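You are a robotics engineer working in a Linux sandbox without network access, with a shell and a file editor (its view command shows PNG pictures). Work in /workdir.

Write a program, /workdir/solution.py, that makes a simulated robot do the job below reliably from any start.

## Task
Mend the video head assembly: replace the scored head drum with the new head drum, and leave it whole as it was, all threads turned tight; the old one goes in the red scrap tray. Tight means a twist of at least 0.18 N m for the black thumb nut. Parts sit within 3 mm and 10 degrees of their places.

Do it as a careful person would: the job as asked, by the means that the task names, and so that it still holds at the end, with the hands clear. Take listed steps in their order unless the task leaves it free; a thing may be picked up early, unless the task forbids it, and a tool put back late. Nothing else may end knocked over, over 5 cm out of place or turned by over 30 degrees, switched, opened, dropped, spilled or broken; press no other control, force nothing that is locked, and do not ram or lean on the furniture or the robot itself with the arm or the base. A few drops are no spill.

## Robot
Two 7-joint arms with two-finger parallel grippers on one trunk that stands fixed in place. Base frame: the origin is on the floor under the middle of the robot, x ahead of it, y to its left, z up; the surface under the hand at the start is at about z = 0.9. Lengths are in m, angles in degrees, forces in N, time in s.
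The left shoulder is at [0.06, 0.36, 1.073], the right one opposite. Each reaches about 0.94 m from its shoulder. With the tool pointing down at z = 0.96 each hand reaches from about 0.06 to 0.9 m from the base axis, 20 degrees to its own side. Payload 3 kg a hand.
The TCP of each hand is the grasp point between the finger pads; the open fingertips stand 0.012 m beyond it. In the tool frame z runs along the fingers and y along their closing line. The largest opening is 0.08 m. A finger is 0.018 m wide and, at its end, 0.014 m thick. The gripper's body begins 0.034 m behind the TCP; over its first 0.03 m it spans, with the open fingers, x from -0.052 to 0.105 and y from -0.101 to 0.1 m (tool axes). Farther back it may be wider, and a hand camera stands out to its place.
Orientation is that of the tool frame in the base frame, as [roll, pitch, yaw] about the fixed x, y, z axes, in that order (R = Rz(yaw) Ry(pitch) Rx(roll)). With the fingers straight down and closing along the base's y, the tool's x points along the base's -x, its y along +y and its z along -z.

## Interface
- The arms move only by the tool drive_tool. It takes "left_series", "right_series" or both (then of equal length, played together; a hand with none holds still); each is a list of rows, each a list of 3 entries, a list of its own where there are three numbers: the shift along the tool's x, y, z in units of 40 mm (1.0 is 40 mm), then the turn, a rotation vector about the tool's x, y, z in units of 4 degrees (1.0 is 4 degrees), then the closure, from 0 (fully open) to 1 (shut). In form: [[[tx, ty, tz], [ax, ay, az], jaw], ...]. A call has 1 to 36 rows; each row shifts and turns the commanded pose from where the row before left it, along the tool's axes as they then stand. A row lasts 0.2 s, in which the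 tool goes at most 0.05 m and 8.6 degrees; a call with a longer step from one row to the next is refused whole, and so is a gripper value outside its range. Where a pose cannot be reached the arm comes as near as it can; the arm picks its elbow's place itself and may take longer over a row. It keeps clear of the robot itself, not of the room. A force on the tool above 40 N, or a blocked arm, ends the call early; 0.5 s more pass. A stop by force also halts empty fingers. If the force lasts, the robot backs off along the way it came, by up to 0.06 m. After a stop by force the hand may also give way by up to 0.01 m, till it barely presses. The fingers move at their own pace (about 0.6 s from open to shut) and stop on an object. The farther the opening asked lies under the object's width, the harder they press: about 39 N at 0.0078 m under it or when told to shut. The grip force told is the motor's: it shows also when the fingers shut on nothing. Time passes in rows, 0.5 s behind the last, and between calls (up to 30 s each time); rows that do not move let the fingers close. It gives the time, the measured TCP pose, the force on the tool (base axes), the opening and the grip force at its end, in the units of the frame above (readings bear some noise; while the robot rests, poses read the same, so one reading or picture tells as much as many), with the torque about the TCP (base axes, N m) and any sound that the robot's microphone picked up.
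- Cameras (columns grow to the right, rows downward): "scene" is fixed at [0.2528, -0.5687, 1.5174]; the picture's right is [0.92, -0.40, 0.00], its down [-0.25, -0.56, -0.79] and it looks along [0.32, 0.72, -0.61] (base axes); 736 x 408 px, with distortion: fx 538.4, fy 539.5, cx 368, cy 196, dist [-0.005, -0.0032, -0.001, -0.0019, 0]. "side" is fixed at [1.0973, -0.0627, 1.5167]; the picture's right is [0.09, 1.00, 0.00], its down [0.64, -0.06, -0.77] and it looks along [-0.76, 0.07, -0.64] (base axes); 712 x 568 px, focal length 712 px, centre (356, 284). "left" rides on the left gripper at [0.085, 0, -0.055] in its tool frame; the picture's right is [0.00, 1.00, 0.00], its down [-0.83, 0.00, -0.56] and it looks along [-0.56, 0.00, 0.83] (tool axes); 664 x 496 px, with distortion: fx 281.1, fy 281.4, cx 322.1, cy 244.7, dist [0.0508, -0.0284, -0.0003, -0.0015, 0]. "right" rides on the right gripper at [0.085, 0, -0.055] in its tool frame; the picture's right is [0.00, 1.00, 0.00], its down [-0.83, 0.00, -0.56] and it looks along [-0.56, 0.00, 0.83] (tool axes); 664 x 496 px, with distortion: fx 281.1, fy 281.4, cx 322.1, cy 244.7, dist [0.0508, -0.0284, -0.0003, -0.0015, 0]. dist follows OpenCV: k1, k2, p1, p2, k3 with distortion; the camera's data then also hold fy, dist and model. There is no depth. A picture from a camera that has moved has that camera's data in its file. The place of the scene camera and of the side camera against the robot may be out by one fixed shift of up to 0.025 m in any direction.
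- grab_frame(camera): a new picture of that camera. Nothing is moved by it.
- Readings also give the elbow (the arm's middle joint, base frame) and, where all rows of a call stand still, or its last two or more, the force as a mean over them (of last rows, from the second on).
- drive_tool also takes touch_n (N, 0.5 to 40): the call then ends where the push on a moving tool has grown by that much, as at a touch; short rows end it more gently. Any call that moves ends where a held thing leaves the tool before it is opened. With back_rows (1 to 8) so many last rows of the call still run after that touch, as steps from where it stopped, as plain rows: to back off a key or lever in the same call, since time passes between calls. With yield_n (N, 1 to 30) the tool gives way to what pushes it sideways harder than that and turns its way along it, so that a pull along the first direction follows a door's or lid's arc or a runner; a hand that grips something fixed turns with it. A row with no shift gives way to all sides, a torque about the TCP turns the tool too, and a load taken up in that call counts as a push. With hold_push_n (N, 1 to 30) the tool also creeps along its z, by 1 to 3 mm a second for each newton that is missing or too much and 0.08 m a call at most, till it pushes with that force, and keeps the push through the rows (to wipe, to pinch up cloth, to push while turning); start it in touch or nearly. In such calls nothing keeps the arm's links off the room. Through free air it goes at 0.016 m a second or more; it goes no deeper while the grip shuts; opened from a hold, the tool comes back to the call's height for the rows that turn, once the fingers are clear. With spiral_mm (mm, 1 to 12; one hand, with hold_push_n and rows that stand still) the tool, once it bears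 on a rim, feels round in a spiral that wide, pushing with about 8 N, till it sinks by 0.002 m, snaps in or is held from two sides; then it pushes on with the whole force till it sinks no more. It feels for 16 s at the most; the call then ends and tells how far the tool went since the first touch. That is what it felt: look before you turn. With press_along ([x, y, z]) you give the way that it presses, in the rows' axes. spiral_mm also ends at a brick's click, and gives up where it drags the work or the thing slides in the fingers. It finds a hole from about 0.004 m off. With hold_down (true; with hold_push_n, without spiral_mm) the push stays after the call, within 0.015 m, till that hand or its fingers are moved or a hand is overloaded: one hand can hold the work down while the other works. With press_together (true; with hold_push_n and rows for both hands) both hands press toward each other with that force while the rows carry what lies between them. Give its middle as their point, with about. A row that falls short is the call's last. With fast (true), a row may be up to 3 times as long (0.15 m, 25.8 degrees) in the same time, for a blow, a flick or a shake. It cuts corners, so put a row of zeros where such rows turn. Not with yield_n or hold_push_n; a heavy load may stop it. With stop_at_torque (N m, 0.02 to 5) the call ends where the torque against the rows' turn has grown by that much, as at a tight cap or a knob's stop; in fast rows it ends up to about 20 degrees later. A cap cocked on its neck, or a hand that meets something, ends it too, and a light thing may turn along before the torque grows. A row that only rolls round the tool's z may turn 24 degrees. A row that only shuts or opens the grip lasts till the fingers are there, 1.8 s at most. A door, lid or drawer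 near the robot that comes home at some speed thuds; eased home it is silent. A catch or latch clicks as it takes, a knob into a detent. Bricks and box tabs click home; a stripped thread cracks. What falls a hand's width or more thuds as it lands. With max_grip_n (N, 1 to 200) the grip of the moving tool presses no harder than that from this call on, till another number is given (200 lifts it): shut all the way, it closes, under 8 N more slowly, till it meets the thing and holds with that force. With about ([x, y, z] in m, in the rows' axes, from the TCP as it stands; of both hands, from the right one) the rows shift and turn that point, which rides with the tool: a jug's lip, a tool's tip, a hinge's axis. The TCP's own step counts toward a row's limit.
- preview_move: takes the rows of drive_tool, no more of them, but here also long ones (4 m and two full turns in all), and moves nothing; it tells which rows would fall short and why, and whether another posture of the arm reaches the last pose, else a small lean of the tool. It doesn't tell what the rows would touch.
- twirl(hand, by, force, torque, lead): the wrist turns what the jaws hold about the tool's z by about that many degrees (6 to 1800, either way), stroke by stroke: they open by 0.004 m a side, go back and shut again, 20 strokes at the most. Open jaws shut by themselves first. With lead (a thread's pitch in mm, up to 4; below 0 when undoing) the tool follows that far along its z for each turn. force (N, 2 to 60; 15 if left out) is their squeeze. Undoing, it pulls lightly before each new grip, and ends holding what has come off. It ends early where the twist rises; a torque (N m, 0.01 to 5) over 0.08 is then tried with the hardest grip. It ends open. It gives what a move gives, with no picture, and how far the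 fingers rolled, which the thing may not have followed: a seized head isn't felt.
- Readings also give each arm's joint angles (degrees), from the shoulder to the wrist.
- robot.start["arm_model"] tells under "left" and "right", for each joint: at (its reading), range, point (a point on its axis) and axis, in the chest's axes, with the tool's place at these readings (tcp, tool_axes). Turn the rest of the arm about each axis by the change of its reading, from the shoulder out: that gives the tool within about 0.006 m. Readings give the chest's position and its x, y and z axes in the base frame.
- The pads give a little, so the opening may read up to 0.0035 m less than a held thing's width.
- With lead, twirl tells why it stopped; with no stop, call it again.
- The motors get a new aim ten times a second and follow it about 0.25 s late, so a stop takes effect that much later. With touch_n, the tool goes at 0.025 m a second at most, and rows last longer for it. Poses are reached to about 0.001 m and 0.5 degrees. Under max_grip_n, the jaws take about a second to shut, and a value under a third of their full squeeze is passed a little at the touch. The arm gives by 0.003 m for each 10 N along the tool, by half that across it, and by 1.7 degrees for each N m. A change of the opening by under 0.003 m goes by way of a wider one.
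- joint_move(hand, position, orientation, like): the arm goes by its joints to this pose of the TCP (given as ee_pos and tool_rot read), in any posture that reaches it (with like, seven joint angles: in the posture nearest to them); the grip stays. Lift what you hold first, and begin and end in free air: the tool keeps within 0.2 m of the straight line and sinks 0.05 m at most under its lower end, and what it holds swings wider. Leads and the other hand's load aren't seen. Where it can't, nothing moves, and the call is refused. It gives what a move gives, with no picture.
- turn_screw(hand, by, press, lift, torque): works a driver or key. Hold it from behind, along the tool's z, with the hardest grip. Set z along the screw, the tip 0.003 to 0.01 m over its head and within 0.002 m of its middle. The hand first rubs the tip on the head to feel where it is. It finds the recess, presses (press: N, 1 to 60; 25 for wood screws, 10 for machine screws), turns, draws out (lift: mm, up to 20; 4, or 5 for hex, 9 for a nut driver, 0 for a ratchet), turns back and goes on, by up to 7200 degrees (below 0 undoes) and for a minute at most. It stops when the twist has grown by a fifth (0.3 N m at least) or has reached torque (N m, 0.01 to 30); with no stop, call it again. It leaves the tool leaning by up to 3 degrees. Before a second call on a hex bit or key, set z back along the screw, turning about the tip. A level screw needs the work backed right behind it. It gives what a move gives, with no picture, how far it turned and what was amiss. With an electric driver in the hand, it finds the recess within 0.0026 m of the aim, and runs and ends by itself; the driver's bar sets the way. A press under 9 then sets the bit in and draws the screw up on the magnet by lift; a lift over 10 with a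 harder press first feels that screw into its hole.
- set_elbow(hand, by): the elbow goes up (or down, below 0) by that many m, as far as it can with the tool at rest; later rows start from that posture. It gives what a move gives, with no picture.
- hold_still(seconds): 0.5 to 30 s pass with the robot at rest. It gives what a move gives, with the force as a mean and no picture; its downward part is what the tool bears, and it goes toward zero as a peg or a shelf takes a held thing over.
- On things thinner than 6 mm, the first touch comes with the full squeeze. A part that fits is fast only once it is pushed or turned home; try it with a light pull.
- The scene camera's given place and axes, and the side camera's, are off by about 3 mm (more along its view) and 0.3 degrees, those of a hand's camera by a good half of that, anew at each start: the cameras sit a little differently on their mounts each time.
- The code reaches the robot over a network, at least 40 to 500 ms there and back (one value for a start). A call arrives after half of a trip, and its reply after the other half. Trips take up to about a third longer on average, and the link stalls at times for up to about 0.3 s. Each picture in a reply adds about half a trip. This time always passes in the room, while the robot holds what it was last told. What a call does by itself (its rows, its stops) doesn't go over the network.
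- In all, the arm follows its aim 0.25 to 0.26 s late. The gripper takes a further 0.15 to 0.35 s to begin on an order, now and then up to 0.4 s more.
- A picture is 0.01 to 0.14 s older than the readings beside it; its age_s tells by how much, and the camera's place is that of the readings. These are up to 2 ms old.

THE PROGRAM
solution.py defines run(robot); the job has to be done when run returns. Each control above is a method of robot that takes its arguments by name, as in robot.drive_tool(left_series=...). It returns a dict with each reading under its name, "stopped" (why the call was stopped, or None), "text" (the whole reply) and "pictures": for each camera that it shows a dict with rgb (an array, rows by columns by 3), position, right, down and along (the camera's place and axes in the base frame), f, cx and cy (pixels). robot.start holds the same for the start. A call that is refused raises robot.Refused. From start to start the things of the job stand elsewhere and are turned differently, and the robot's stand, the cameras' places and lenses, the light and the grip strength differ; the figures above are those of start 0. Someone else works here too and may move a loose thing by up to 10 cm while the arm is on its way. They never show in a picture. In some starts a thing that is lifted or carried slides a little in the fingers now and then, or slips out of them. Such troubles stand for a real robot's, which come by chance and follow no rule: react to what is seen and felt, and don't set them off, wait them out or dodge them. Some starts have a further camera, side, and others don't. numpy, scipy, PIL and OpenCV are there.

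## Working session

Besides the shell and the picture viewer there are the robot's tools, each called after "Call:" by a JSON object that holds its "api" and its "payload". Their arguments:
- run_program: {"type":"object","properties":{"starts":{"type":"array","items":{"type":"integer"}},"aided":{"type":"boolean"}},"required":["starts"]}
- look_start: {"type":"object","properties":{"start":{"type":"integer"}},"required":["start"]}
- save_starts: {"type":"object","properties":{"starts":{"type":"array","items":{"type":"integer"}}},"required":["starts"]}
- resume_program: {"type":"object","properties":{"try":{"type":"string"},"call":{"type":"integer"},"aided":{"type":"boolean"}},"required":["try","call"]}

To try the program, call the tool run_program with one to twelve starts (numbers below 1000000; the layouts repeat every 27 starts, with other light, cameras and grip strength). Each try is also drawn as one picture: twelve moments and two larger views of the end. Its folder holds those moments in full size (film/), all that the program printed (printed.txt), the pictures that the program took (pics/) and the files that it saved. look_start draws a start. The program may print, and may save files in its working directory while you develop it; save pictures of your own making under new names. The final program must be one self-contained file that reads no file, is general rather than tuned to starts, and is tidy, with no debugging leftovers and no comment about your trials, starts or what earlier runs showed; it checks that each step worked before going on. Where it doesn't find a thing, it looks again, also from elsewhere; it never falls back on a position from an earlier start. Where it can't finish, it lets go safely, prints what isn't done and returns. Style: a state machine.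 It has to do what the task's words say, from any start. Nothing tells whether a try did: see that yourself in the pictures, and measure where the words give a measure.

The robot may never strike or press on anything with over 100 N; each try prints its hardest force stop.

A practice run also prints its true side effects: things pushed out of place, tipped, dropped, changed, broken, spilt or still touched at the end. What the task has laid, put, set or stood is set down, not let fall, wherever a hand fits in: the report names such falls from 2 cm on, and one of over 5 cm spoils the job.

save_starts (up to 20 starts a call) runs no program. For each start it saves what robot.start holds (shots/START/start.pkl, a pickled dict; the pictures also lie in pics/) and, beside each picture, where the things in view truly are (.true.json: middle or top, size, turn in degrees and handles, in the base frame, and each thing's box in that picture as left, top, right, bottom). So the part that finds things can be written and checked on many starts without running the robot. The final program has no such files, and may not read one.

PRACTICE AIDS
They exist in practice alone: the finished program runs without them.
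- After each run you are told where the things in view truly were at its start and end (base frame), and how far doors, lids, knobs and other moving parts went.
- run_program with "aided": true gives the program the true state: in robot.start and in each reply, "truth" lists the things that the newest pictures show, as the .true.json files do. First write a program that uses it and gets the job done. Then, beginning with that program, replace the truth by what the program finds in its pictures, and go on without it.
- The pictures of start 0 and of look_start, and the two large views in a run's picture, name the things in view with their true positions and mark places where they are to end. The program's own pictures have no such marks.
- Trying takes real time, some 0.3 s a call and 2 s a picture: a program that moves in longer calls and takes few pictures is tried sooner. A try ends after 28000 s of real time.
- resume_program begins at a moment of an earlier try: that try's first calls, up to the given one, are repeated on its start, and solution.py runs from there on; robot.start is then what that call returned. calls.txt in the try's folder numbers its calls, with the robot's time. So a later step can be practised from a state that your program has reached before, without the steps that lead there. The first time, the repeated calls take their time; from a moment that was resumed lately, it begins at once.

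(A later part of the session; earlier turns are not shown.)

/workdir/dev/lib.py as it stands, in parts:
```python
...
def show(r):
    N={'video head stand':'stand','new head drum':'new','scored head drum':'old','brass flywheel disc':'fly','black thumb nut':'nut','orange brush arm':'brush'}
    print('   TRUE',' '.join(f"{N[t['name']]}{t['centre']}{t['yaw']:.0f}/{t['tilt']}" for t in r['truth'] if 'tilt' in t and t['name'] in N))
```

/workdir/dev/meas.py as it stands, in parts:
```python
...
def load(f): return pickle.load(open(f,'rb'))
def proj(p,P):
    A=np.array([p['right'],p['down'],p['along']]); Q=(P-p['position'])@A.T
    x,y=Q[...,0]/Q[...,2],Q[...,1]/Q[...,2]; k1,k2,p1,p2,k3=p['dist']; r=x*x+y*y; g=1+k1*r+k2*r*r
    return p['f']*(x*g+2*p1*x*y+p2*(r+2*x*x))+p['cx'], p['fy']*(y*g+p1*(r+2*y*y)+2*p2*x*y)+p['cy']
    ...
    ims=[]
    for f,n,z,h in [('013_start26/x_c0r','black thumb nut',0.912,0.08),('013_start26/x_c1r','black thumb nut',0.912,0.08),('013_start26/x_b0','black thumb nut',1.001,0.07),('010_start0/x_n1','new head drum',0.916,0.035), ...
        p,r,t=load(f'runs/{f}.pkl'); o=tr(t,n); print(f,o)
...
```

View /workdir/v/a.png

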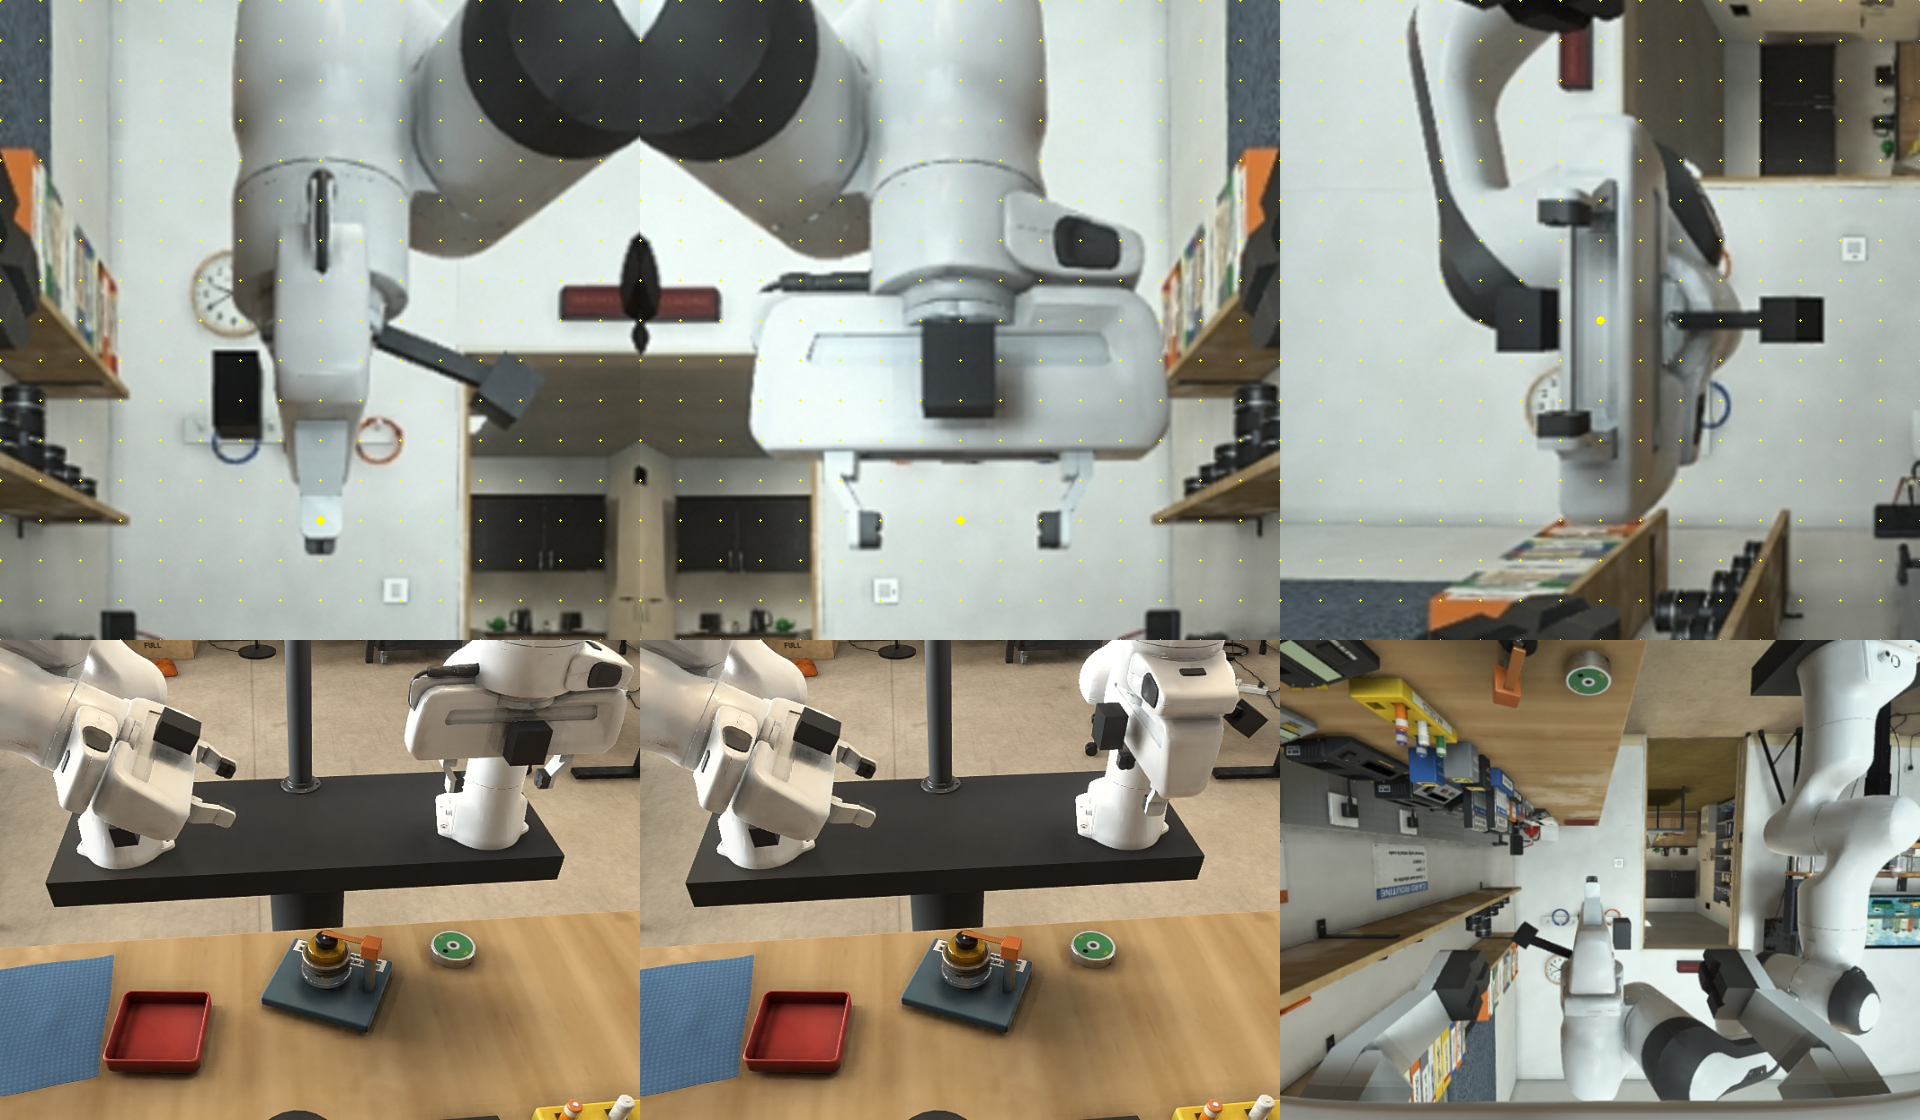

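```bash
cd /workdir; cat > dev/col.py <<'E'
import sys; sys.path.insert(0,'dev')
from meas import *
import json,glob
np.set_printoptions(precision=2,suppress=True,linewidth=200)
def samp(p,P):
    u,v=proj(p,P); ok=(u>2)&(u<660)&(v>2)&(v<315)
    return p['rgb'][v[ok].astype(int),u[ok].astype(int)].astype(float)
for s in range(27):
    d=pickle.load(open(f'shots/{s}/start.pkl','rb')); th={}
    for f in glob.glob(f'shots/{s}/pics/*.true.json'):
        for t in json.load(open(f))['things']:
            if 'centre' in t: th[t['name']]=t
    edge=None
    for n,dx in [('lens cloth',0.113),('cell block',0.32),('camera lens',0.34)]:
        if n in th: edge=th[n]['centre'][0]-dx
    if edge is None: continue
    out=f'{s:2d} {edge:.2f}'
    for h in ('left','right'):
        p=d['pictures'][h]
        X,Y=np.meshgrid(np.arange(edge+0.02,edge+0.24,0.004),np.arange(-0.2,0.5,0.004)); w=samp(p,np.stack([X,Y,X*0+0.9],-1))
        X,Y=np.meshgrid(np.arange(edge-0.2,edge-0.06,0.004),np.arange(-0.5,0.5,0.004)); f=samp(p,np.stack([X,Y,X*0+0.9],-1))
        w=np.median(w,0) if len(w) else np.zeros(3)+1; f=np.median(f,0) if len(f) else np.zeros(3)+1
        out+=f' | wood {w.astype(int)} g/r {w[1]/w[0]:.2f} b/r {w[2]/w[0]:.2f} floor {f.astype(int)} {f[1]/f[0]:.2f} {f[2]/f[0]:.2f}'
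    print(out)
E
python3 dev/col.py
```

```text
 0 0.51 | wood [163 125  85] g/r 0.77 b/r 0.52 floor [147 115  79] 0.78 0.54 | wood [143 116  80] g/r 0.81 b/r 0.56 floor [149 124  87] 0.83 0.58
 2 0.61 | wood [152 122  86] g/r 0.80 b/r 0.57 floor [156 140 119] 0.90 0.76 | wood [151 120  88] g/r 0.79 b/r 0.58 floor [156 138 120] 0.88 0.77
 3 0.56 | wood [119  92  63] g/r 0.77 b/r 0.53 floor [129 110  90] 0.85 0.70 | wood [118  91  65] g/r 0.77 b/r 0.55 floor [133 115  97] 0.86 0.73
 4 0.66 | wood [141 109  71] g/r 0.77 b/r 0.50 floor [100  85  64] 0.85 0.64 | wood [127  90  59] g/r 0.71 b/r 0.46 floor [132 108  82] 0.82 0.62
 5 0.61 | wood [176 130  89] g/r 0.74 b/r 0.51 floor [167 138 112] 0.83 0.67 | wood [185 140  97] g/r 0.76 b/r 0.52 floor [189 154 121] 0.81 0.64
 6 0.61 | wood [137 108  76] g/r 0.79 b/r 0.55 floor [138 116  95] 0.84 0.69 | wood [138 106  73] g/r 0.77 b/r 0.53 floor [133 113  93] 0.85 0.70
 7 0.51 | wood [135 101  67] g/r 0.75 b/r 0.50 floor [137 117  93] 0.85 0.68 | wood [132  96  68] g/r 0.73 b/r 0.52 floor [146 112  81] 0.76 0.55
 8 0.56 | wood [144 115  79] g/r 0.80 b/r 0.55 floor [142 124 101] 0.87 0.71 | wood [134 106  75] g/r 0.79 b/r 0.56 floor [138 121  98] 0.88 0.71
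 9 0.61 | wood [99 72 46] g/r 0.73 b/r 0.46 floor [102  84  67] 0.82 0.66 | wood [149 104  69] g/r 0.70 b/r 0.46 floor [156 114  77] 0.73 0.49
10 0.51 | wood [147 116  79] g/r 0.79 b/r 0.54 floor [145 124 100] 0.86 0.69 | wood [142 108  73] g/r 0.76 b/r 0.51 floor [145 120  94] 0.83 0.65
11 0.56 | wood [131 103  72] g/r 0.79 b/r 0.55 floor [138 118  99] 0.86 0.72 | wood [139 109  78] g/r 0.78 b/r 0.56 floor [155 131 102] 0.85 0.66
12 0.61 | wood [140 104  66] g/r 0.74 b/r 0.47 floor [134 109  82] 0.81 0.61 | wood [133  94  58] g/r 0.71 b/r 0.44 floor [137 109  79] 0.80 0.58
13 0.51 | wood [147 110  76] g/r 0.75 b/r 0.52 floor [150 124 101] 0.83 0.67 | wood [124  89  59] g/r 0.72 b/r 0.48 floor [125  92  67] 0.74 0.54
14 0.61 | wood [153 111  74] g/r 0.73 b/r 0.48 floor [145 116  91] 0.80 0.63 | wood [143 108  72] g/r 0.76 b/r 0.50 floor [139 115  92] 0.83 0.66
15 0.61 | wood [154 116  78] g/r 0.75 b/r 0.51 floor [142 117  94] 0.82 0.66 | wood [162 117  81] g/r 0.72 b/r 0.50 floor [180 143 110] 0.79 0.61
16 0.51 | wood [139 101  66] g/r 0.73 b/r 0.47 floor [128  95  63] 0.74 0.49 | wood [130  95  66] g/r 0.73 b/r 0.51 floor [150 114  81] 0.76 0.54
17 0.56 | wood [187 145 101] g/r 0.78 b/r 0.54 floor [197 164 134] 0.83 0.68 | wood [119  93  71] g/r 0.78 b/r 0.60 floor [133 109  78] 0.82 0.59
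18 0.56 | wood [149 116  82] g/r 0.78 b/r 0.55 floor [136 118 102] 0.87 0.75 | wood [134 107  78] g/r 0.80 b/r 0.58 floor [127 116 102] 0.91 0.80
19 0.56 | wood [136 102  69] g/r 0.75 b/r 0.51 floor [135 113  93] 0.84 0.69 | wood [139 105  74] g/r 0.76 b/r 0.53 floor [153 127 105] 0.83 0.69
20 0.61 | wood [140 107  72] g/r 0.76 b/r 0.51 floor [144 122  99] 0.85 0.69 | wood [121  93  71] g/r 0.77 b/r 0.59 floor [145 121  99] 0.83 0.68
21 0.56 | wood [149 118  82] g/r 0.79 b/r 0.55 floor [156 137 115] 0.88 0.74 | wood [125 100  71] g/r 0.80 b/r 0.57 floor [127 115  98] 0.91 0.77
22 0.51 | wood [147 117  84] g/r 0.80 b/r 0.57 floor [143 116  82] 0.81 0.57 | wood [135 107  76] g/r 0.79 b/r 0.56 floor [142 124 105] 0.87 0.74
24 0.66 | wood [119  92  63] g/r 0.77 b/r 0.53 floor [119 100  79] 0.84 0.66 | wood [142 112  78] g/r 0.79 b/r 0.55 floor [127 105  83] 0.83 0.65
25 0.51 | wood [141 107  69] g/r 0.76 b/r 0.49 floor [133 102  68] 0.77 0.51 | wood [139 105  67] g/r 0.76 b/r 0.48 floor [132 110  83] 0.83 0.63
26 0.51 | wood [149 110  74] g/r 0.74 b/r 0.50 floor [149 124 101] 0.83 0.68 | wood [148 108  72] g/r 0.73 b/r 0.49 floor [152 125 101] 0.82 0.66
```

```bash
mkdir -p /workdir/src; cd /workdir; cat > src/a_things.py <<'E'
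"""Replaces the scored drum of the video head assembly with the new one.

The hand cameras find every thing by matching a small model of it. A state machine strips
the stand, scraps the old drum and builds the stack up again, checking each step by sight
and by touch. Lengths are in m, angles in degrees, forces in N.
"""
from dataclasses import dataclass, replace

import cv2
import numpy as np
from scipy.spatial.transform import Rotation

BENCH = 0.9
UP = np.array([0.0, 0.0, 1.0])
SIDE = {"left": 1, "right": -1}


def turned(yaw):
    return Rotation.from_euler("z", yaw, degrees=True).as_matrix()


def wrap(angle, period=360):
    return (angle + period / 2) % period - period / 2


def heading(vector):
    return np.degrees(np.arctan2(vector[..., 1], vector[..., 0]))


def span(vector):
    """Length of a vector, seen from above."""
    return np.hypot(vector[..., 0], vector[..., 1])


# ---------------------------------------------------------------------------- the things

WOOD = (145, 110, 75)
TEAL = (52, 80, 92)
PAPER = (190, 178, 165)
SILVER = (150, 142, 135)
GREEN = (42, 98, 56)
BROWN = (112, 84, 66)
BRASS = (160, 112, 24)
BLACK = (28, 26, 27)
ORANGE = (200, 98, 42)
RED = (135, 32, 30)


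@dataclass(frozen=True)
class Shape:
    """An upright cylinder (size: radius) or box (size: two half lengths); a mark if flat."""
    size: tuple
    low: float
    high: float
    colour: tuple = None
    around: tuple = None        # the colour beside it, where its outline is plain to see
    at: tuple = (0.0, 0.0)

    def raised(self, height, x=0.0):
        return replace(self, low=self.low + height, high=self.high + height,
                       at=(self.at[0] + x, self.at[1]))

    def outline(self, step=0.0015):
        """Points around the shape and their outward directions, seen from above."""
        if len(self.size) == 1:
            angles = np.linspace(0, 2 * np.pi, max(20, int(6.3 * self.size[0] / step)), False)
            out = np.c_[np.cos(angles), np.sin(angles)]
            return self.at + self.size[0] * out, out
        points, out = [], []
        for axis, sign in ((0, 1), (0, -1), (1, 1), (1, -1)):
            along = np.arange(0.002 - self.size[1 - axis], self.size[1 - axis] - 0.0019, step)
            normal, tangent = sign * np.eye(2)[axis], np.eye(2)[1 - axis]
            points.append(self.at + self.size[axis] * normal + np.outer(along, tangent))
            out.append(np.tile(normal, (len(along), 1)))
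        return np.vstack(points), np.vstack(out)

    def covers(self, points, margin=0.0):
        offset = points[..., :2] - self.at
        if len(self.size) == 1:
            return span(offset) <= self.size[0] + margin
        return span(np.maximum(np.abs(offset) - self.size, 0)) <= margin

    def hides(self, eye, points, inset=0.0008):
        """Which of the points lie behind this shape for an eye above it."""
        rays = points - eye
        rays = np.where(np.abs(rays) < 1e-9, 1e-9, rays)
        start = eye[:2] - self.at
        first = (self.high - inset - eye[2]) / rays[:, 2]
        last = np.minimum((self.low + inset - eye[2]) / rays[:, 2], 1)
        if len(self.size) == 1:
            length = span(rays) ** 2
            middle = -rays[:, :2] @ start / length
            half = middle ** 2 - (start @ start - (self.size[0] - inset) ** 2) / length
            root = np.sqrt(np.maximum(half, 0))
            return (half > 0) & (np.maximum(first, middle - root) < np.minimum(last, middle + root))
        reach = (np.array(self.size) - inset) * np.sign(rays[:, :2])
        enter, leave = (-reach - start) / rays[:, :2], (reach - start) / rays[:, :2]
        return np.maximum(first, enter.max(1)) < np.minimum(last, leave.min(1))


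@dataclass
class Pose:
    """Where the middle of a thing's foot is, and how the thing is turned."""
    position: np.ndarray
    rotation: np.ndarray

    @staticmethod
    def upright(position, yaw=0.0):
        return Pose(np.array(position, float), turned(yaw))

    @property
    def yaw(self):
        return heading(self.rotation[:, 0])

    @property
    def lean(self):
        return np.degrees(np.arccos(np.clip(self.rotation[2, 2], -1, 1)))

    def to_base(self, points):
        return np.asarray(points) @ self.rotation.T + self.position

    def to_own(self, points):
        return (points - self.position) @ self.rotation

    def carrying(self, inner):
        return Pose(self.to_base(inner.position), self.rotation @ inner.rotation)

    def relative(self, outer):
        return Pose(outer.to_own(self.position), outer.rotation.T @ self.rotation)


@dataclass(eq=False)
class Thing:
    name: str
    shapes: list
    face: float                 # height of the face by which it is searched for
    period: float = 0           # the turn after which it looks the same; 0 if it is round
    width: float = 0.0          # between the fingers
    seat: tuple = None          # its place on the stand
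    place: str = "bench"        # bench, stand, hand, tray or lost
    pose: Pose = None

    @property
    def height(self):
        return max(shape.high for shape in self.shapes)


POST = -0.052
PIN = 0.0155
SPINDLE_TOP = 0.092


def drum_shapes(colour):
    return [Shape((0.027,), 0, 0.016, SILVER),
            Shape((0.0244,), 0.016, 0.016, colour, SILVER),
            Shape((0.008,), 0.016, 0.016, SILVER, colour),
            Shape((0.0043,), 0.016, 0.016, BLACK, SILVER)]


def make_things():
    return dict(
        stand=Thing("stand", [
            Shape((0.065, 0.055), 0, 0.012, TEAL, WOOD, at=(-0.003, 0)),
            Shape((0.0596, 0.0106), 0.012, 0.012, PAPER, TEAL, at=(-0.003, -0.041)),
            Shape((0.027,), 0.012, 0.05),
            Shape((0.004,), 0.05, SPINDLE_TOP),
            Shape((0.007,), 0.012, 0.093, at=(POST, 0))], face=0.012, period=360),
        tray=Thing("scrap tray", [Shape((0.05, 0.05), 0, 0.024, RED, WOOD)], face=0.014, period=90),
        old=Thing("scored drum", drum_shapes(BROWN), face=0.016, width=0.054,
                  seat=(0, 0, 0.05), place="stand"),
        new=Thing("new drum", drum_shapes(GREEN), face=0.016, width=0.054, seat=(0, 0, 0.05)),
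        flywheel=Thing("flywheel", [
            Shape((0.0205,), 0, 0.012, BRASS, WOOD),
            Shape((0.0043,), 0.012, 0.012, BLACK, BRASS)], face=0.012, width=0.041,
            seat=(0, 0, 0.066), place="stand"),
        nut=Thing("thumb nut", [Shape((0.0125,), 0, 0.014, BLACK, WOOD)], face=0.009, width=0.025,
                  seat=(0, 0, 0.078), place="stand"),
        brush=Thing("brush arm", [
            Shape((0.01, 0.01), 0, 0.02, ORANGE, WOOD),
            Shape((0.0235, 0.004), 0.015, 0.018, ORANGE, WOOD, at=(0.0335, 0))], face=0.017,
            period=360, width=0.02, seat=(POST, 0, 0.081), place="stand"))


E
cat > src/b_sight.py <<'E'
# ---------------------------------------------------------------------------------- sight

# Brightness and two colour differences; colour counts for more, as shadows change it less.
OPPONENT = np.array([[0.33, 0.33, 0.33], [1.2, -1.2, 0.0], [0.5, 0.5, -1.0]], np.float32)


def opponent(rgb):
    return np.asarray(rgb, np.float32) @ OPPONENT.T


class View:
    """A picture of a hand camera, balanced on the wood of the bench."""

    def __init__(self, picture, mount, opening, load=None):
        self.picture = picture
        self.mount = mount          # shift and turn of the camera, shared by a hand's views
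        self.load = load            # (shapes, pose) of what the hand holds
        rgb = cv2.GaussianBlur(picture["rgb"].astype(np.float32), (0, 0), 0.7)
        rows, columns = np.indices(rgb.shape[:2])
        gap = picture["f"] * (opening / 2 - 0.005) / 0.105
        self.clear = (rows < 316) | ((np.abs(columns - picture["cx"]) < gap) & (rows < 462))
        woody = self.clear & self.like_wood(rgb, 0.1, 0.13)
        if woody.sum() > 2000:
            rgb *= np.float32(WOOD) / np.median(rgb[woody], axis=0)
        self.rgb = rgb
        self.colours = opponent(rgb)

    @staticmethod
    def like_wood(rgb, green, blue):
        red = np.maximum(rgb[..., 0], 1)
        return ((red > 45) & (np.abs(rgb[..., 1] / red - WOOD[1] / WOOD[0]) < green)
                & (np.abs(rgb[..., 2] / red - WOOD[2] / WOOD[0]) < blue))

    def camera(self, mount=None):
        mount = self.mount if mount is None else mount
        axes = np.column_stack([self.picture[key] for key in ("right", "down", "along")])
        return Pose(self.picture["position"] + axes @ mount[:3],
                    axes @ Rotation.from_rotvec(mount[3:]).as_matrix())

    def project(self, points, mount=None):
        """The pixels of points in the base frame; far outside for those out of sight."""
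        picture = self.picture
        local = self.camera(mount).to_own(points)
        depth = np.maximum(local[..., 2], 1e-3)
        x, y = local[..., 0] / depth, local[..., 1] / depth
        k1, k2, p1, p2, k3 = picture.get("dist", np.zeros(5))
        square = np.minimum(x * x + y * y, 2.4)
        gain = 1 + square * (k1 + square * (k2 + square * k3))
        u = x * gain + 2 * p1 * x * y + p2 * (square + 2 * x * x)
        v = y * gain + 2 * p2 * x * y + p1 * (square + 2 * y * y)
        pixels = np.stack([picture["f"] * u + picture["cx"],
                           picture.get("fy", picture["f"]) * v + picture["cy"]], axis=-1)
        return np.where((square < 2.4)[..., None], pixels, -1e3)

    @staticmethod
    def sample(image, pixels):
        return cv2.remap(image, pixels.astype(np.float32), None, cv2.INTER_LINEAR)

    def shows(self, points, mask=None):
        """Which points fall into the picture, clear of the hand and inside the mask."""
        flat = points.reshape(-1, 3)
        mask = self.clear if mask is None else mask & self.clear
        u, v = np.round(self.project(flat)).astype(int).T
        seen = (u > 2) & (v > 2) & (u < mask.shape[1] - 3) & (v < mask.shape[0] - 3)
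        seen[seen] = mask[v[seen], u[seen]]
        if self.load:
            seen &= ~hidden(*self.load, self.camera().position, flat, inset=-0.003)
        return seen.reshape(points.shape[:-1])


def hidden(shapes, pose, eye, points, inset=0.0008):
    eye, points = pose.to_own(eye), pose.to_own(points)
    behind = np.zeros(len(points), bool)
    for shape in shapes:
        if shape.high > shape.low:
            behind |= shape.hides(eye, points, inset)
    return behind


def visible_edges(shapes, pose, view):
    """The outline points that a view shows (in the thing's frame), their outward directions
    and the change of colour that is expected across them."""
    eye = view.camera().position
    parts = []
    for shape in shapes:
        if shape.around is None:
            continue
        points, out = shape.outline()
        bevel = min(0.0005, (shape.high - shape.low) / 2)
        facing = np.sum((pose.to_own(eye)[:2] - points) * out, axis=1) > 0
        heights = np.where(facing, shape.low + bevel, shape.high - bevel)
        change = opponent(shape.colour) - opponent(shape.around)
        parts.append(np.c_[points, heights, out, np.zeros(len(out)),
                           np.tile(change / np.linalg.norm(change), (len(out), 1))])
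    edges = np.vstack(parts)
    points = pose.to_base(edges[:, :3])
    edges = edges[view.shows(points) & ~hidden(shapes, pose, eye, points)]
    return edges[:, :3], edges[:, 3:6], edges[:, 6:]


def trace_edges(shapes, pose, view, reach):
    """Looks across each outline for the expected change of colour, within reach pixels."""
    points, out, change = visible_edges(shapes, pose, view)
    if not len(points):
        return points, np.zeros((0, 2)), np.zeros((0, 2)), np.zeros(0, bool)
    pixels = view.project(pose.to_base(points))
    tangent = view.project(pose.to_base(points + 1e-4 * np.cross(UP, out))) - pixels
    normal = np.c_[-tangent[:, 1], tangent[:, 0]] / np.maximum(span(tangent), 1e-9)[:, None]
    steps = np.arange(-reach - 1.5, reach + 1.6, 0.5)
    profile = view.sample(view.colours, pixels[:, None] + steps[None, :, None] * normal[:, None])
    jump = profile[:, :-4] - profile[:, 4:]
    strength = np.einsum("nkc,nc->nk", jump, change)
    inner = strength[:, 1:-1]
    peak = ((inner >= strength[:, :-2]) & (inner > strength[:, 2:]) & (inner > 9)
            & (inner > 0.5 * np.linalg.norm(jump, axis=2)[:, 1:-1]))
    offsets = steps[3:-3]
    best = np.argmax(peak * np.sqrt(np.abs(inner)) * (1 - 0.5 * (offsets / reach) ** 2), axis=1)
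    before, top, after = (strength[np.arange(len(best)), best + k] for k in range(3))
    shift = offsets[best] + 0.25 * (after - before) / np.maximum(2 * top - before - after, 1e-6)
    return points, normal, pixels + shift[:, None] * normal, peak.any(axis=1)


# How far a fit may be expected to go: shifts in m, then turns in radians.
FLAT = np.array([0.02, 0.02, 0, 0, 0, 0.3])
RAISED = np.array([0.02, 0.02, 0.01, 0, 0, 0.3])
FREE = np.array([0.02, 0.02, 0.01, 0.1, 0.1, 0.3])
MOUNT = np.array([0.002, 0.002, 0.003, 0.003, 0.003, 0.003])


def fit(shapes, pose, views, freedom=FLAT, calibrate=False, reaches=(12, 8, 5, 3, 2, 2)):
    """Moves a model until its outlines lie on those in the pictures.

    Gives the pose, the mount of the camera and the share of the outline that was found.
    """
    spread = np.r_[freedom, MOUNT * calibrate]
    free = np.flatnonzero(spread)
    start = views[0].mount.copy()
    values = np.r_[np.zeros(6), start * calibrate]

    def posed(v):
        return Pose(pose.position + v[:3], Rotation.from_rotvec(v[3:6]).as_matrix() @ pose.rotation)

    def misses(v):
        model, mount = posed(v), v[6:] if calibrate else None
        return np.concatenate([
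            np.sum((view.project(model.to_base(points), mount) - pixels) * normal, axis=1)
            for view, (points, normal, pixels, _) in zip(views, traces)])

    for reach in reaches:
        traces = [trace_edges(shapes, posed(values), view, reach) for view in views]
        found = np.concatenate([trace[3] for trace in traces])
        if found.sum() < 20:
            return pose, start, 0.0
        slopes = np.column_stack([misses(values + 1e-3 * spread * np.eye(12)[k]) - misses(values)
                                  for k in free]) / 1e-3
        error, step = misses(values), np.zeros(len(free))
        for _ in range(6):
            weight = 0.25 * found / (1 + ((error + slopes @ step) / (0.4 * reach)) ** 2) ** 2
            step = -np.linalg.solve(slopes.T * weight @ slopes + np.eye(len(free)),
                                    slopes.T * weight @ error + values[free] / spread[free])
        values[free] += step * spread[free]
    share = np.mean(found & (np.abs(misses(values)) < 1.3))
    return posed(values), values[6:] if calibrate else start, share


def plane(xs, ys, z):
    x, y = np.meshgrid(xs, ys, indexing="ij")
    return np.dstack([x, y, np.full_like(x, z)])


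def likely_poses(thing, view, foot, centre, radius, count=3):
    """Poses at which the thing, drawn from above, matches a view laid flat on its face."""
    shapes = [shape for shape in thing.shapes if shape.colour]
    size = max(np.abs(shape.at).max() + np.linalg.norm(shape.size) for shape in shapes) + 0.008
    cell = 0.002 if size > 0.075 else 0.0012
    ticks = np.arange(-int(size / cell), int(size / cell) + 1) * cell
    around = np.arange(-radius - size, radius + size, cell)
    ground = plane(centre[0] + around, centre[1] + around, foot + thing.face)
    seen = view.shows(ground)
    if not seen.any():
        return []
    flat = np.where(seen[..., None], view.sample(view.colours, view.project(ground)), opponent(WOOD))
    yaws = np.arange(0, thing.period, 10) if thing.period else [0]
    scores = []
    for yaw in yaws:
        points = plane(ticks, ticks, 0) @ turned(yaw)
        drawing = np.tile(opponent(WOOD), (len(ticks), len(ticks), 1))
        for shape in shapes:
            drawing[shape.covers(points)] = opponent(shape.colour)
        likeness = cv2.matchTemplate(flat, drawing, cv2.TM_CCOEFF_NORMED)
        contrast = cv2.matchTemplate(flat, drawing, cv2.TM_CCOEFF) / drawing.var((0, 1)).sum()
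        scores.append(likeness * np.clip(2 * contrast / len(ticks) ** 2, 0, 1))
    best, turn = np.max(scores, axis=0), np.argmax(scores, axis=0)
    poses = []
    for _ in range(count):
        i, j = np.unravel_index(best.argmax(), best.shape)
        if best[i, j] < 0.35:
            break
        x, y, _ = ground[i + len(ticks) // 2, j + len(ticks) // 2]
        poses.append((best[i, j], Pose.upright([x, y, foot], yaws[turn[i, j]])))
        cv2.circle(best, (int(j), int(i)), int(0.6 * size / cell), 0, -1)
    return poses


def hole_turn(pose, views):
    """Turns a drum's pose so that its x axis points at the hole for the pin, if that shows."""
    angles = np.arange(360)
    way = np.c_[np.cos(np.radians(angles)), np.sin(np.radians(angles)), np.zeros(360)]
    points = pose.to_base((PIN + np.linspace(-0.002, 0.002, 5))[:, None, None] * way + 0.016 * UP)
    odd = np.zeros(360)
    for view in views:
        if view.shows(points).all():
            ring = view.sample(view.colours, view.project(points)).mean(axis=0)
            beside = (np.roll(ring, 22, axis=0), np.roll(ring, -22, axis=0))
            odd += np.min([np.linalg.norm(ring - other, axis=1) for other in beside], axis=0)
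    near = np.abs(wrap(angles[:, None] - angles))
    odd_near = (near <= 10) @ odd / 21
    peak = odd_near.argmax()
    if odd_near[peak] < max(8, 1.6 * odd_near[near[peak] > 45].max()):
        return None
    weight = np.clip(odd - 0.3 * odd_near[peak], 0, 0.5 * odd_near[peak]) * (near[peak] <= 20)
    angle = peak + np.average(wrap(angles - peak), weights=weight)
    return Pose(pose.position, pose.rotation @ turned(angle))


E
cat > dev/tv.py <<'E'
import pickle,time,sys,glob
exec(open('src/a_things.py').read()+open('src/b_sight.py').read())
np.set_printoptions(precision=1,suppress=True,linewidth=200)
NAMES=dict(stand='black thumb nut',tray='red scrap tray',new='new head drum',old='scored head drum',flywheel='brass flywheel disc',nut='black thumb nut',brush='orange brush arm')
def loadview(f,mounts,hand=None):
    p,r,t=pickle.load(open(f,'rb'))
    if hand is None: hand=min(SIDE,key=lambda h:np.linalg.norm(np.array(r[h+'_ee_pos'])-p['position']))
    v=View(p,mounts[hand],r[hand+'_gripper_width']); v.hand=hand; v.truth=t; v.r=r
    return v
def tr(views,key):
    for v in views:
        for x in v.truth or []:
            if x['name']==NAMES[key] and 'centre' in x: return x
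def assembled(T,keys=('old','flywheel','nut','brush')):
    return T['stand'].shapes+[s.raised(T[k].seat[2],T[k].seat[0]) for k in keys for s in T[k].shapes]
def overlay(shapes,pose,view,k=3,pad=15):
    pts,n,px,ok=trace_edges(shapes,pose,view,2); m=view.project(pose.to_base(pts))
    lo=np.maximum(m.min(0)-pad,0).astype(int); hi=(m.max(0)+pad).astype(int)
    im=cv2.resize(view.picture['rgb'][lo[1]:hi[1],lo[0]:hi[0],::-1],None,fx=k,fy=k,interpolation=cv2.INTER_CUBIC)
    for a,b,o in zip(m,px,ok):
        cv2.circle(im,tuple(((a-lo+0.5)*k-0.5).round().astype(int)),1,(0,255,0) if o and np.linalg.norm(a-b)<1.3 else (0,0,255),-1)
    return im
def tile(ims,f,cols=3):
    H=max(i.shape[0] for i in ims); W=max(i.shape[1] for i in ims)
    ims=[cv2.copyMakeBorder(i,0,H-i.shape[0],0,W-i.shape[1],0) for i in ims]
    while len(ims)%cols: ims.append(np.zeros_like(ims[0]))
    cv2.imwrite(f,np.vstack([np.hstack(ims[i:i+cols]) for i in range(0,len(ims),cols)]))
E
cat > dev/t1.py <<'E'
exec(open('dev/tv.py').read())
ims=[]
for s in (1,4,6,26):
    T=make_things(); M={h:np.zeros(6) for h in SIDE}
    V=[loadview(f'runs/013_start{s}/x_s{k}{h}.pkl',M) for k in (0,1) for h in 'lr']
    for key in ('stand','new','tray'):
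        t0=time.time(); th=T[key]; t=tr(V,key); sh=assembled(T) if key=='stand' else th.shapes
        out=[]
        for i,v in enumerate(V):
            for sc,p in likely_poses(th,v,BENCH,(0.7,0),0.4):
                q,_,share=fit(sh,p,[v])
                out.append((share,sc,i,q))
        out.sort(key=lambda a:-a[0]*a[1])
        print(s,key,f'{time.time()-t0:.1f}s',' | '.join(f"v{i} {sc:.2f} {share:.2f} {(q.position-t['centre'])[:2]*1000} {wrap(q.yaw-t['yaw'],th.period or 1e-3):.0f}" for share,sc,i,q in out[:6]))
        th.pose=out[0][3]
        if key=='new':
            h=hole_turn(th.pose,[V[out[0][2]]]); print('   hole',None if h is None else wrap(h.yaw-t['yaw']))
    C=[loadview(f,M) for f in sorted(glob.glob(f'runs/013_start{s}/x_c*.pkl'))]
    t0=time.time(); t=tr(C,'stand')
    poses=[fit(assembled(T),T['stand'].pose,[v]) for v in C]
    print('  single',[( (q.position-t['centre'])[:2]*1000,round(sh,2)) for q,_,sh in poses])
    q,m,share=fit(assembled(T),T['stand'].pose,C,calibrate=True)
    print('  CAL',(q.position-t['centre'])[:2]*1000,round(wrap(q.yaw-t['yaw']),1),m[:3]*1000,np.degrees(m[3:])*10,round(share,2),f'{time.time()-t0:.1f}s')
    M[C[0].hand][:]=m
    poses=[fit(assembled(T),q,[v]) for v in C]
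    print('  single',[( (q.position-t['centre'])[:2]*1000,round(sh,2)) for q,_,sh in poses])
    if s in (4,26): ims+=[overlay(assembled(T),q,v,2) for v in C]
tile(ims,'v/a.png')
E
python3 dev/t1.py
```

```text
1 stand 30.0s v0 0.70 0.62 [ -24.4 -348.6] 104 | v1 0.55 0.78 [6.8 5.7] -180 | v0 0.59 0.72 [ 6.4 -3.8] 1 | v3 0.60 0.70 [3.8 0.8] -0 | v2 0.54 0.71 [ 2.9 -2.7] 0 | v0 0.42 0.33 [ 222.7 -110.2] 92
1 new 3.6s v0 0.88 1.00 [ 2.9 -2.7] -0 | v2 0.87 1.00 [ 1.5 -1.9] -0
   hole -0.4309563923655446
1 tray 12.6s v1 0.81 0.71 [-0.2 -2.9] -0 | v2 0.67 0.73 [ 1.7 -5.8] -0 | v0 0.71 0.62 [ 2.  -5.4] -1 | v3 0.78 0.46 [ 4.6 -0.7] -1
  single [(array([ -24.4, -348.6]), 0.0), (array([ -24.4, -348.6]), 0.0), (array([ -24.4, -348.6]), 0.0)]
  CAL [ -24.4 -348.6] 104.2 [0. 0. 0.] [0. 0. 0.] 0.0 0.0s
  single [(array([ -24.4, -348.6]), 0.0), (array([ -24.4, -348.6]), 0.0), (array([ -24.4, -348.6]), 0.0)]
4 stand 22.6s v1 0.62 0.81 [1.7 4.9] 0 | v0 0.68 0.60 [  -5.1 -341.5] 88 | v0 0.56 0.69 [-0.7 -1.1] 1 | v3 0.47 0.68 [0. 3.] 1 | v1 0.55 0.24 [  -6.9 -342.3] -91 | v1 0.54 0.20 [  -8.4 -403.4] -1
4 new 3.5s v3 0.86 1.00 [-2.6  0.1] -0 | v2 0.84 1.00 [-4.8  0.5] -0 | v0 0.69 0.78 [-5.5  0.5] 0
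   hole 0.5134482763481572
4 tray 13.7s v3 0.74 0.71 [-1.   0.6] -0 | v1 0.73 0.71 [-2.   1.1] 0 | v2 0.68 0.39 [9.5 1.4] 0 | v0 0.43 0.41 [-0.6 -1.3] -0
  single [(array([-2.5, -0.9]), np.float64(0.56)), (array([-2.2,  0.5]), np.float64(0.54)), (array([-1.1,  0.4]), np.float64(0.5))]
  CAL [-1.8 -0.4] 0.6 [-0.3  0.6  1.9] [1.4 1.1 0.9] 0.58 0.4s
  single [(array([-1.8, -0.5]), np.float64(0.59)), (array([-1.7, -0.3]), np.float64(0.66)), (array([-1.8, -0.3]), np.float64(0.52))]
6 stand 26.8s v0 0.59 1.00 [0.3 4.4] 180 | v1 0.65 0.79 [2.3 0.5] -0 | v3 0.62 0.77 [-0.2  0.7] 0 | v2 0.46 0.64 [ 1.1 -2.1] 0 | v0 0.51 0.37 [176.2  92.9] 84 | v1 0.43 0.23 [ -39.  -322.8] 174
6 new 3.0s v1 0.90 1.00 [-2.4 -0.7] -0 | v3 0.86 1.00 [-2.7 -0.6] 0 | v0 0.85 0.99 [-2.   1.2] 0 | v2 0.81 1.00 [-0.1  1. ] 0 | v3 0.37 0.20 [171.6 -68.3] -0
   hole -0.6454108957435665
6 tray 13.9s v1 0.76 0.73 [-2.1 -1.6] -0 | v0 0.61 0.78 [-4.5  0.8] -0 | v3 0.71 0.52 [-2.4 -1.6] -0
  single [(array([-1.3,  3.3]), np.float64(0.29)), (array([-0.9,  4.1]), np.float64(0.34)), (array([0.3, 4.7]), np.float64(0.2))]
  CAL [-1.5  4.2] -179.9 [ 0.3 -0.7  1.4] [ 0.7 -0.3 -0.2] 0.28 0.4s
  single [(array([-1.9,  7. ]), np.float64(0.28)), (array([-1.4,  4.1]), np.float64(0.35)), (array([0.1, 4.3]), np.float64(0.23))]
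26 stand 27.1s v1 0.60 0.87 [ 1.8 -0.1] 0 | v3 0.68 0.28 [  87.7 -291.8] 84 | v3 0.46 0.34 [289.2 139.3] -97 | v0 0.47 0.28 [293.4 147.1] 82 | v0 0.43 0.30 [-6.1 30. ] 0 | v2 0.43 0.21 [287.2 146.9] -97
26 new 2.8s v3 0.89 0.99 [ 0.9 -0.2] -0 | v1 0.88 0.98 [-0.6 -0.9] 0 | v2 0.87 0.94 [-1.7  2.1] 0 | v0 0.84 0.90 [-2.1  1.5] -0 | v1 0.38 0.23 [-160.8  -19.9] -0 | v3 0.48 0.18 [-157.5  -19.1] -0
   hole 0.8856706313139568
26 tray 10.7s v1 0.69 0.46 [-0.6 -1.8] 0 | v3 0.67 0.42 [5.8 1.2] 1
  single [(array([ 1.6, -0.8]), np.float64(0.65)), (array([0.1, 1.6]), np.float64(0.69)), (array([-3.9,  1.2]), np.float64(0.39))]
  CAL [-0.4 -0.2] 0.5 [-0.3 -1.1 -1.4] [-0.2 -0.1  0. ] 0.37 0.3s
  single [(array([ 0.1, -0.2]), np.float64(0.69)), (array([-0.4,  0.2]), np.float64(0.69)), (array([-2.5,  0.9]), np.float64(0.39))]
```

View /workdir/v/a.png

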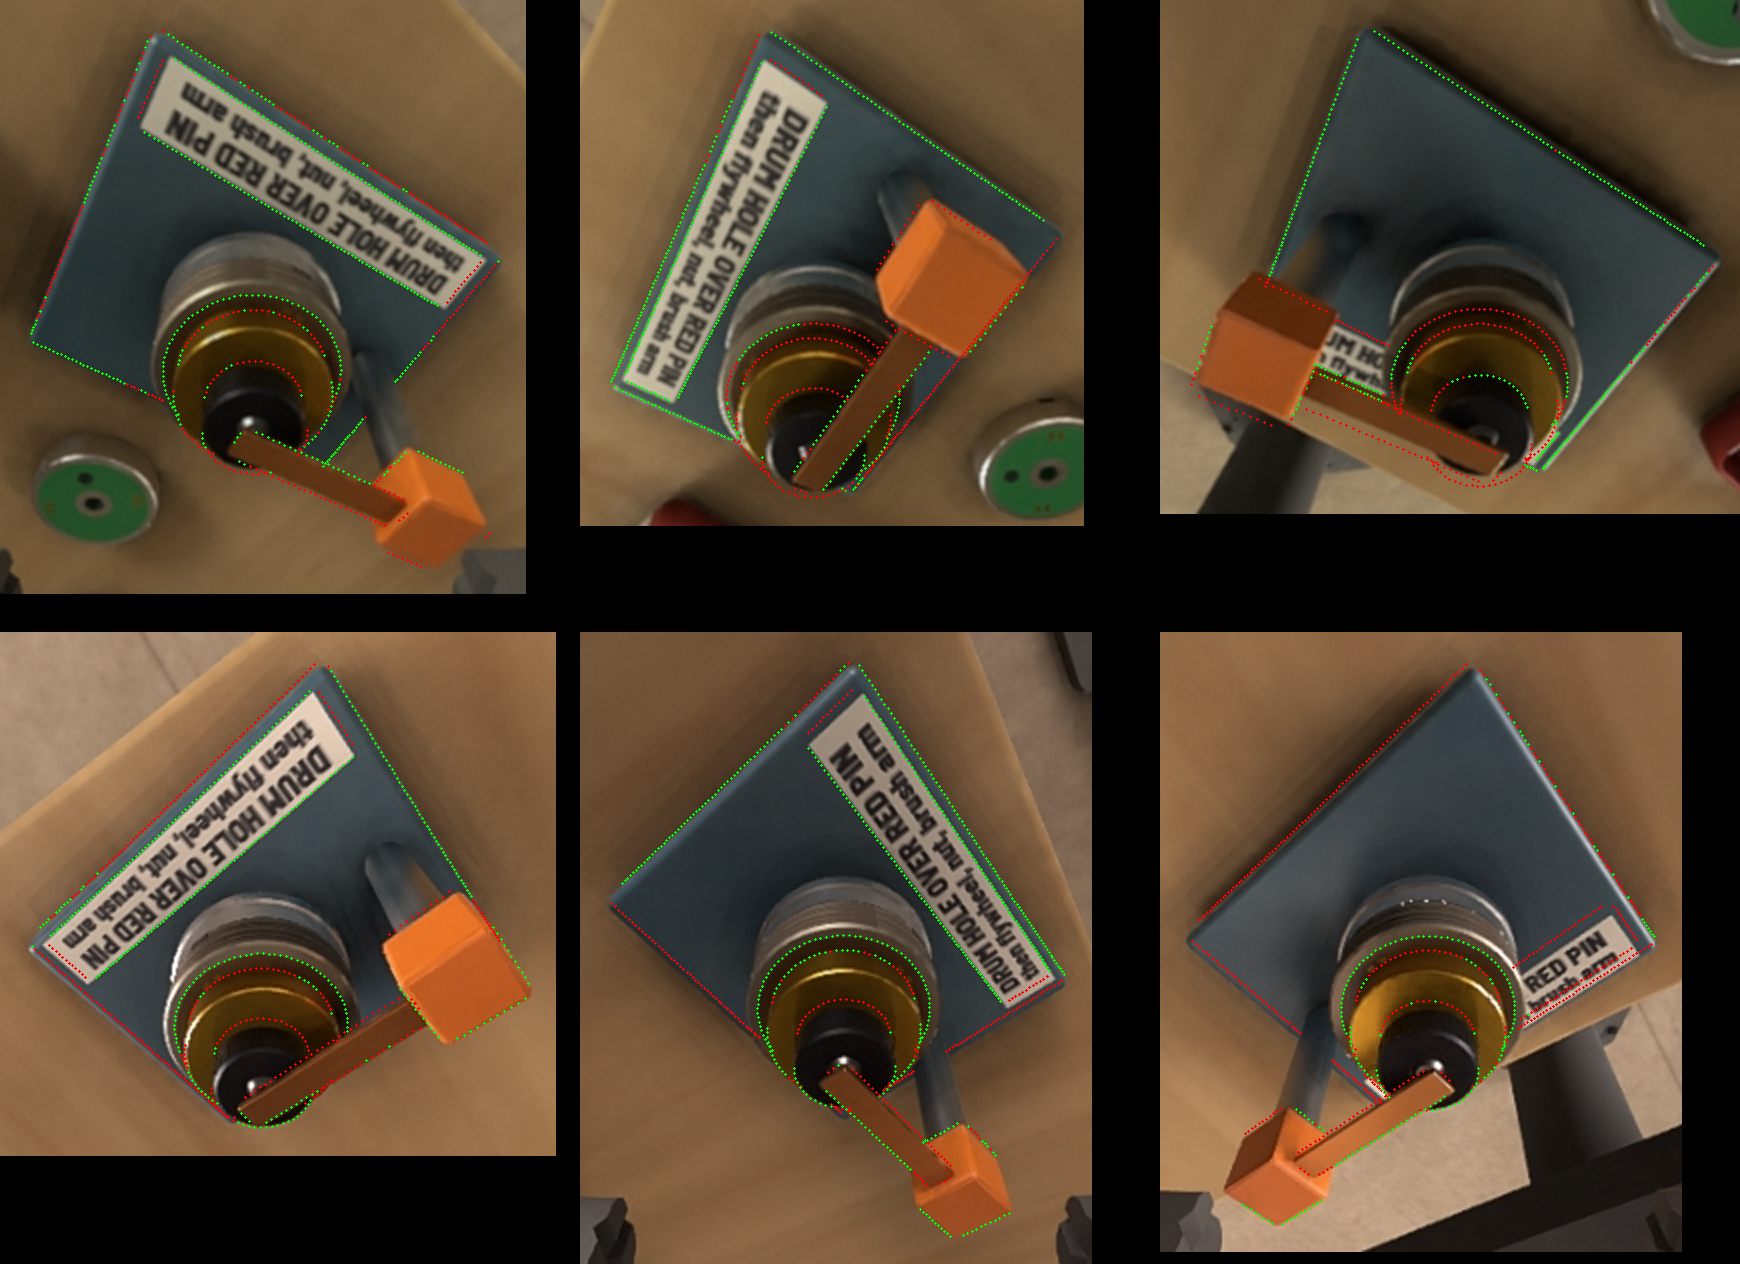

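```bash
cd /workdir; cat > dev/t2.py <<'E'
exec(open('dev/tv.py').read())
from scipy.optimize import least_squares
np.set_printoptions(precision=2,suppress=True,linewidth=200)
D0=dict(px=-3,py=0,phx=65,phy=55,ptop=12,lx=-3,ly=-41,lhx=59.6,lhy=10.6,lz=12,nr=12.5,fr=20.5,dr=24.4,cx=-52,ch=10,c0=81,c1=101,bx=-18.5,bhx=23.5,bhy=4,b0=96,b1=99,n0=78,n1=92,f0=66,f1=78,plow=0)
K=list(D0)
def model(d):
    d={k:v/1000 for k,v in zip(K,d)}; g=type('g',(),d)
    return [Shape((g.phx,g.phy),g.plow,g.ptop,TEAL,WOOD,at=(g.px,g.py)),Shape((g.lhx,g.lhy),g.lz,g.lz,PAPER,TEAL,at=(g.lx,g.ly)),
      Shape((0.027,),0.012,0.066),Shape((0.007,),0.012,0.093,at=(g.cx,0)),Shape((g.dr,),0.066,0.066,BROWN,SILVER),
      Shape((g.fr,),g.f0,g.f1,BRASS,WOOD),Shape((g.nr,),g.n0,g.n1,BLACK,BRASS),Shape((g.ch,g.ch),g.c0,g.c1,ORANGE,WOOD,at=(g.cx,0)),Shape((g.bhx,g.bhy),g.b0,g.b1,ORANGE,WOOD,at=(g.bx,0))]
sets=[]
for s in (1,4,6,26,0):
    M={h:np.zeros(6) for h in SIDE}
    fs=sorted(glob.glob(f'runs/013_start{s}/x_c*.pkl'))+glob.glob(f'runs/013_start{s}/x_b0.pkl') if s else sorted(glob.glob('runs/003_start0/x_v*.pkl'))
    C=[loadview(f,M) for f in fs]; t=tr(C,'stand'); sets.append((C,np.r_[t['centre'][:2],t['yaw']]))
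def pts(sh,idx,eye):
    # same sample index, positions follow the dimensions
    s=sh; 
    kind,a,b,low=idx
    if len(s.size)==1: p=np.array(s.at)+s.size[0]*a
    else: p=np.array(s.at)+a*np.array(s.size)
    bev=min(0.0005,(s.high-s.low)/2)
    return np.c_[p,np.where(low,s.low+bev,s.high-bev)]
x=np.r_[list(D0.values()),np.zeros(9*len(sets))].astype(float); nd=len(K)
def pose_of(x,i):
    v=x[nd+9*i:nd+9*i+9]; t=sets[i][1]
    return Pose.upright([t[0]+v[0]/1000,t[1]+v[1]/1000,BENCH],t[2]+v[2]),np.r_[v[3:6]/1000,np.radians(v[6:9])]
for reach in (10,8,6,5,4,3,3,2,2):
    sh=model(x[:nd]); obs=[]
    for i,(C,_) in enumerate(sets):
        p,m=pose_of(x,i)
        for v in C:
            v.mount[:]=m
            for j,s in enumerate(sh):
                if s.around is None: continue
                one=[q if k==j else replace(q,around=None) for k,q in enumerate(sh)]
                P,n,px,ok=trace_edges(one,p,v,reach); P,n,px=P[ok],n[ok],px[ok]
                if len(P): obs.append((i,v,j,(0,(P[:,:2]-s.at)/np.array(s.size),0,P[:,2]<(s.low+s.high)/2-1e-6),n,px))
    def res(x,parts=False):
        sh=model(x[:nd]); out=[]; PM=[pose_of(x,i) for i in range(len(sets))]
        for i,v,j,idx,n,px in obs:
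            out.append(np.sum((v.project(PM[i][0].to_base(pts(sh[j],idx,None)),PM[i][1])-px)*n,1))
        if parts: return out
        pri=np.r_[(x[:nd]-list(D0.values()))/np.array([0.05 if k in('n1','f1','f0','n0','c1') else 1.0 for k in K]),(x[nd:].reshape(-1,9)/[1,1,1,2,2,3,.17,.17,.17]).ravel()]
        return np.concatenate(out+[pri])
    x=least_squares(res,x,loss='cauchy',f_scale=max(0.7,reach*0.3),max_nfev=8).x
print({k:round(float(v),2) for k,v in zip(K,x)}); print(x[nd:].reshape(-1,9))
r=res(x,True)
for j in range(9):
    a=[q for q,o in zip(r,obs) if o[2]==j]
    if a: a=np.concatenate(a); print(j,len(a),np.median(a).round(2),np.median(np.abs(a)).round(2))
ims=[]
for i in (1,3):
    p,m=pose_of(x,i); ims+=[overlay(model(x[:nd]),p,v,2) for v in sets[i][0][:3]]
tile(ims,'v/a.png')
E
time python3 dev/t2.py
```

```text
{'px': -2.89, 'py': -0.14, 'phx': 64.95, 'phy': 54.85, 'ptop': 16.13, 'lx': -3.01, 'ly': -42.1, 'lhx': 58.24, 'lhy': 10.11, 'lz': 17.73, 'nr': 12.5, 'fr': 20.9, 'dr': 24.49, 'cx': -52.04, 'ch': 9.92, 'c0': 81.92, 'c1': 101.07, 'bx': -28.62, 'bhx': 33.54, 'bhy': 3.84, 'b0': 97.05, 'b1': 99.21, 'n0': 81.43, 'n1': 91.49, 'f0': 66.01, 'f1': 77.99, 'plow': 4.73}
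[[-0.19 -0.38  0.75  0.44 -1.45  0.22 -0.01  0.4  -0.33]
 [-1.01 -0.13  0.74 -1.    1.71  0.14  0.02  0.29 -0.15]
 [ 0.42 -3.01 -8.07 11.31  1.1   2.45 -0.03 -4.36  6.78]
 [-0.39 -0.09  0.15 -0.18 -1.23 -2.23 -0.   -0.1   0.25]
 [ 0.03 -0.51  0.29 -0.63 -0.43 -0.32  0.19  0.13 -0.01]]
0 4881 -0.01 0.24
1 3097 0.0 0.11
4 1228 0.0 0.17
5 634 0.04 0.33
6 859 0.01 0.27
7 789 0.02 0.21
8 889 -0.01 0.32
real	2m21.466s
user	2m11.817s
sys	0m14.245s
```

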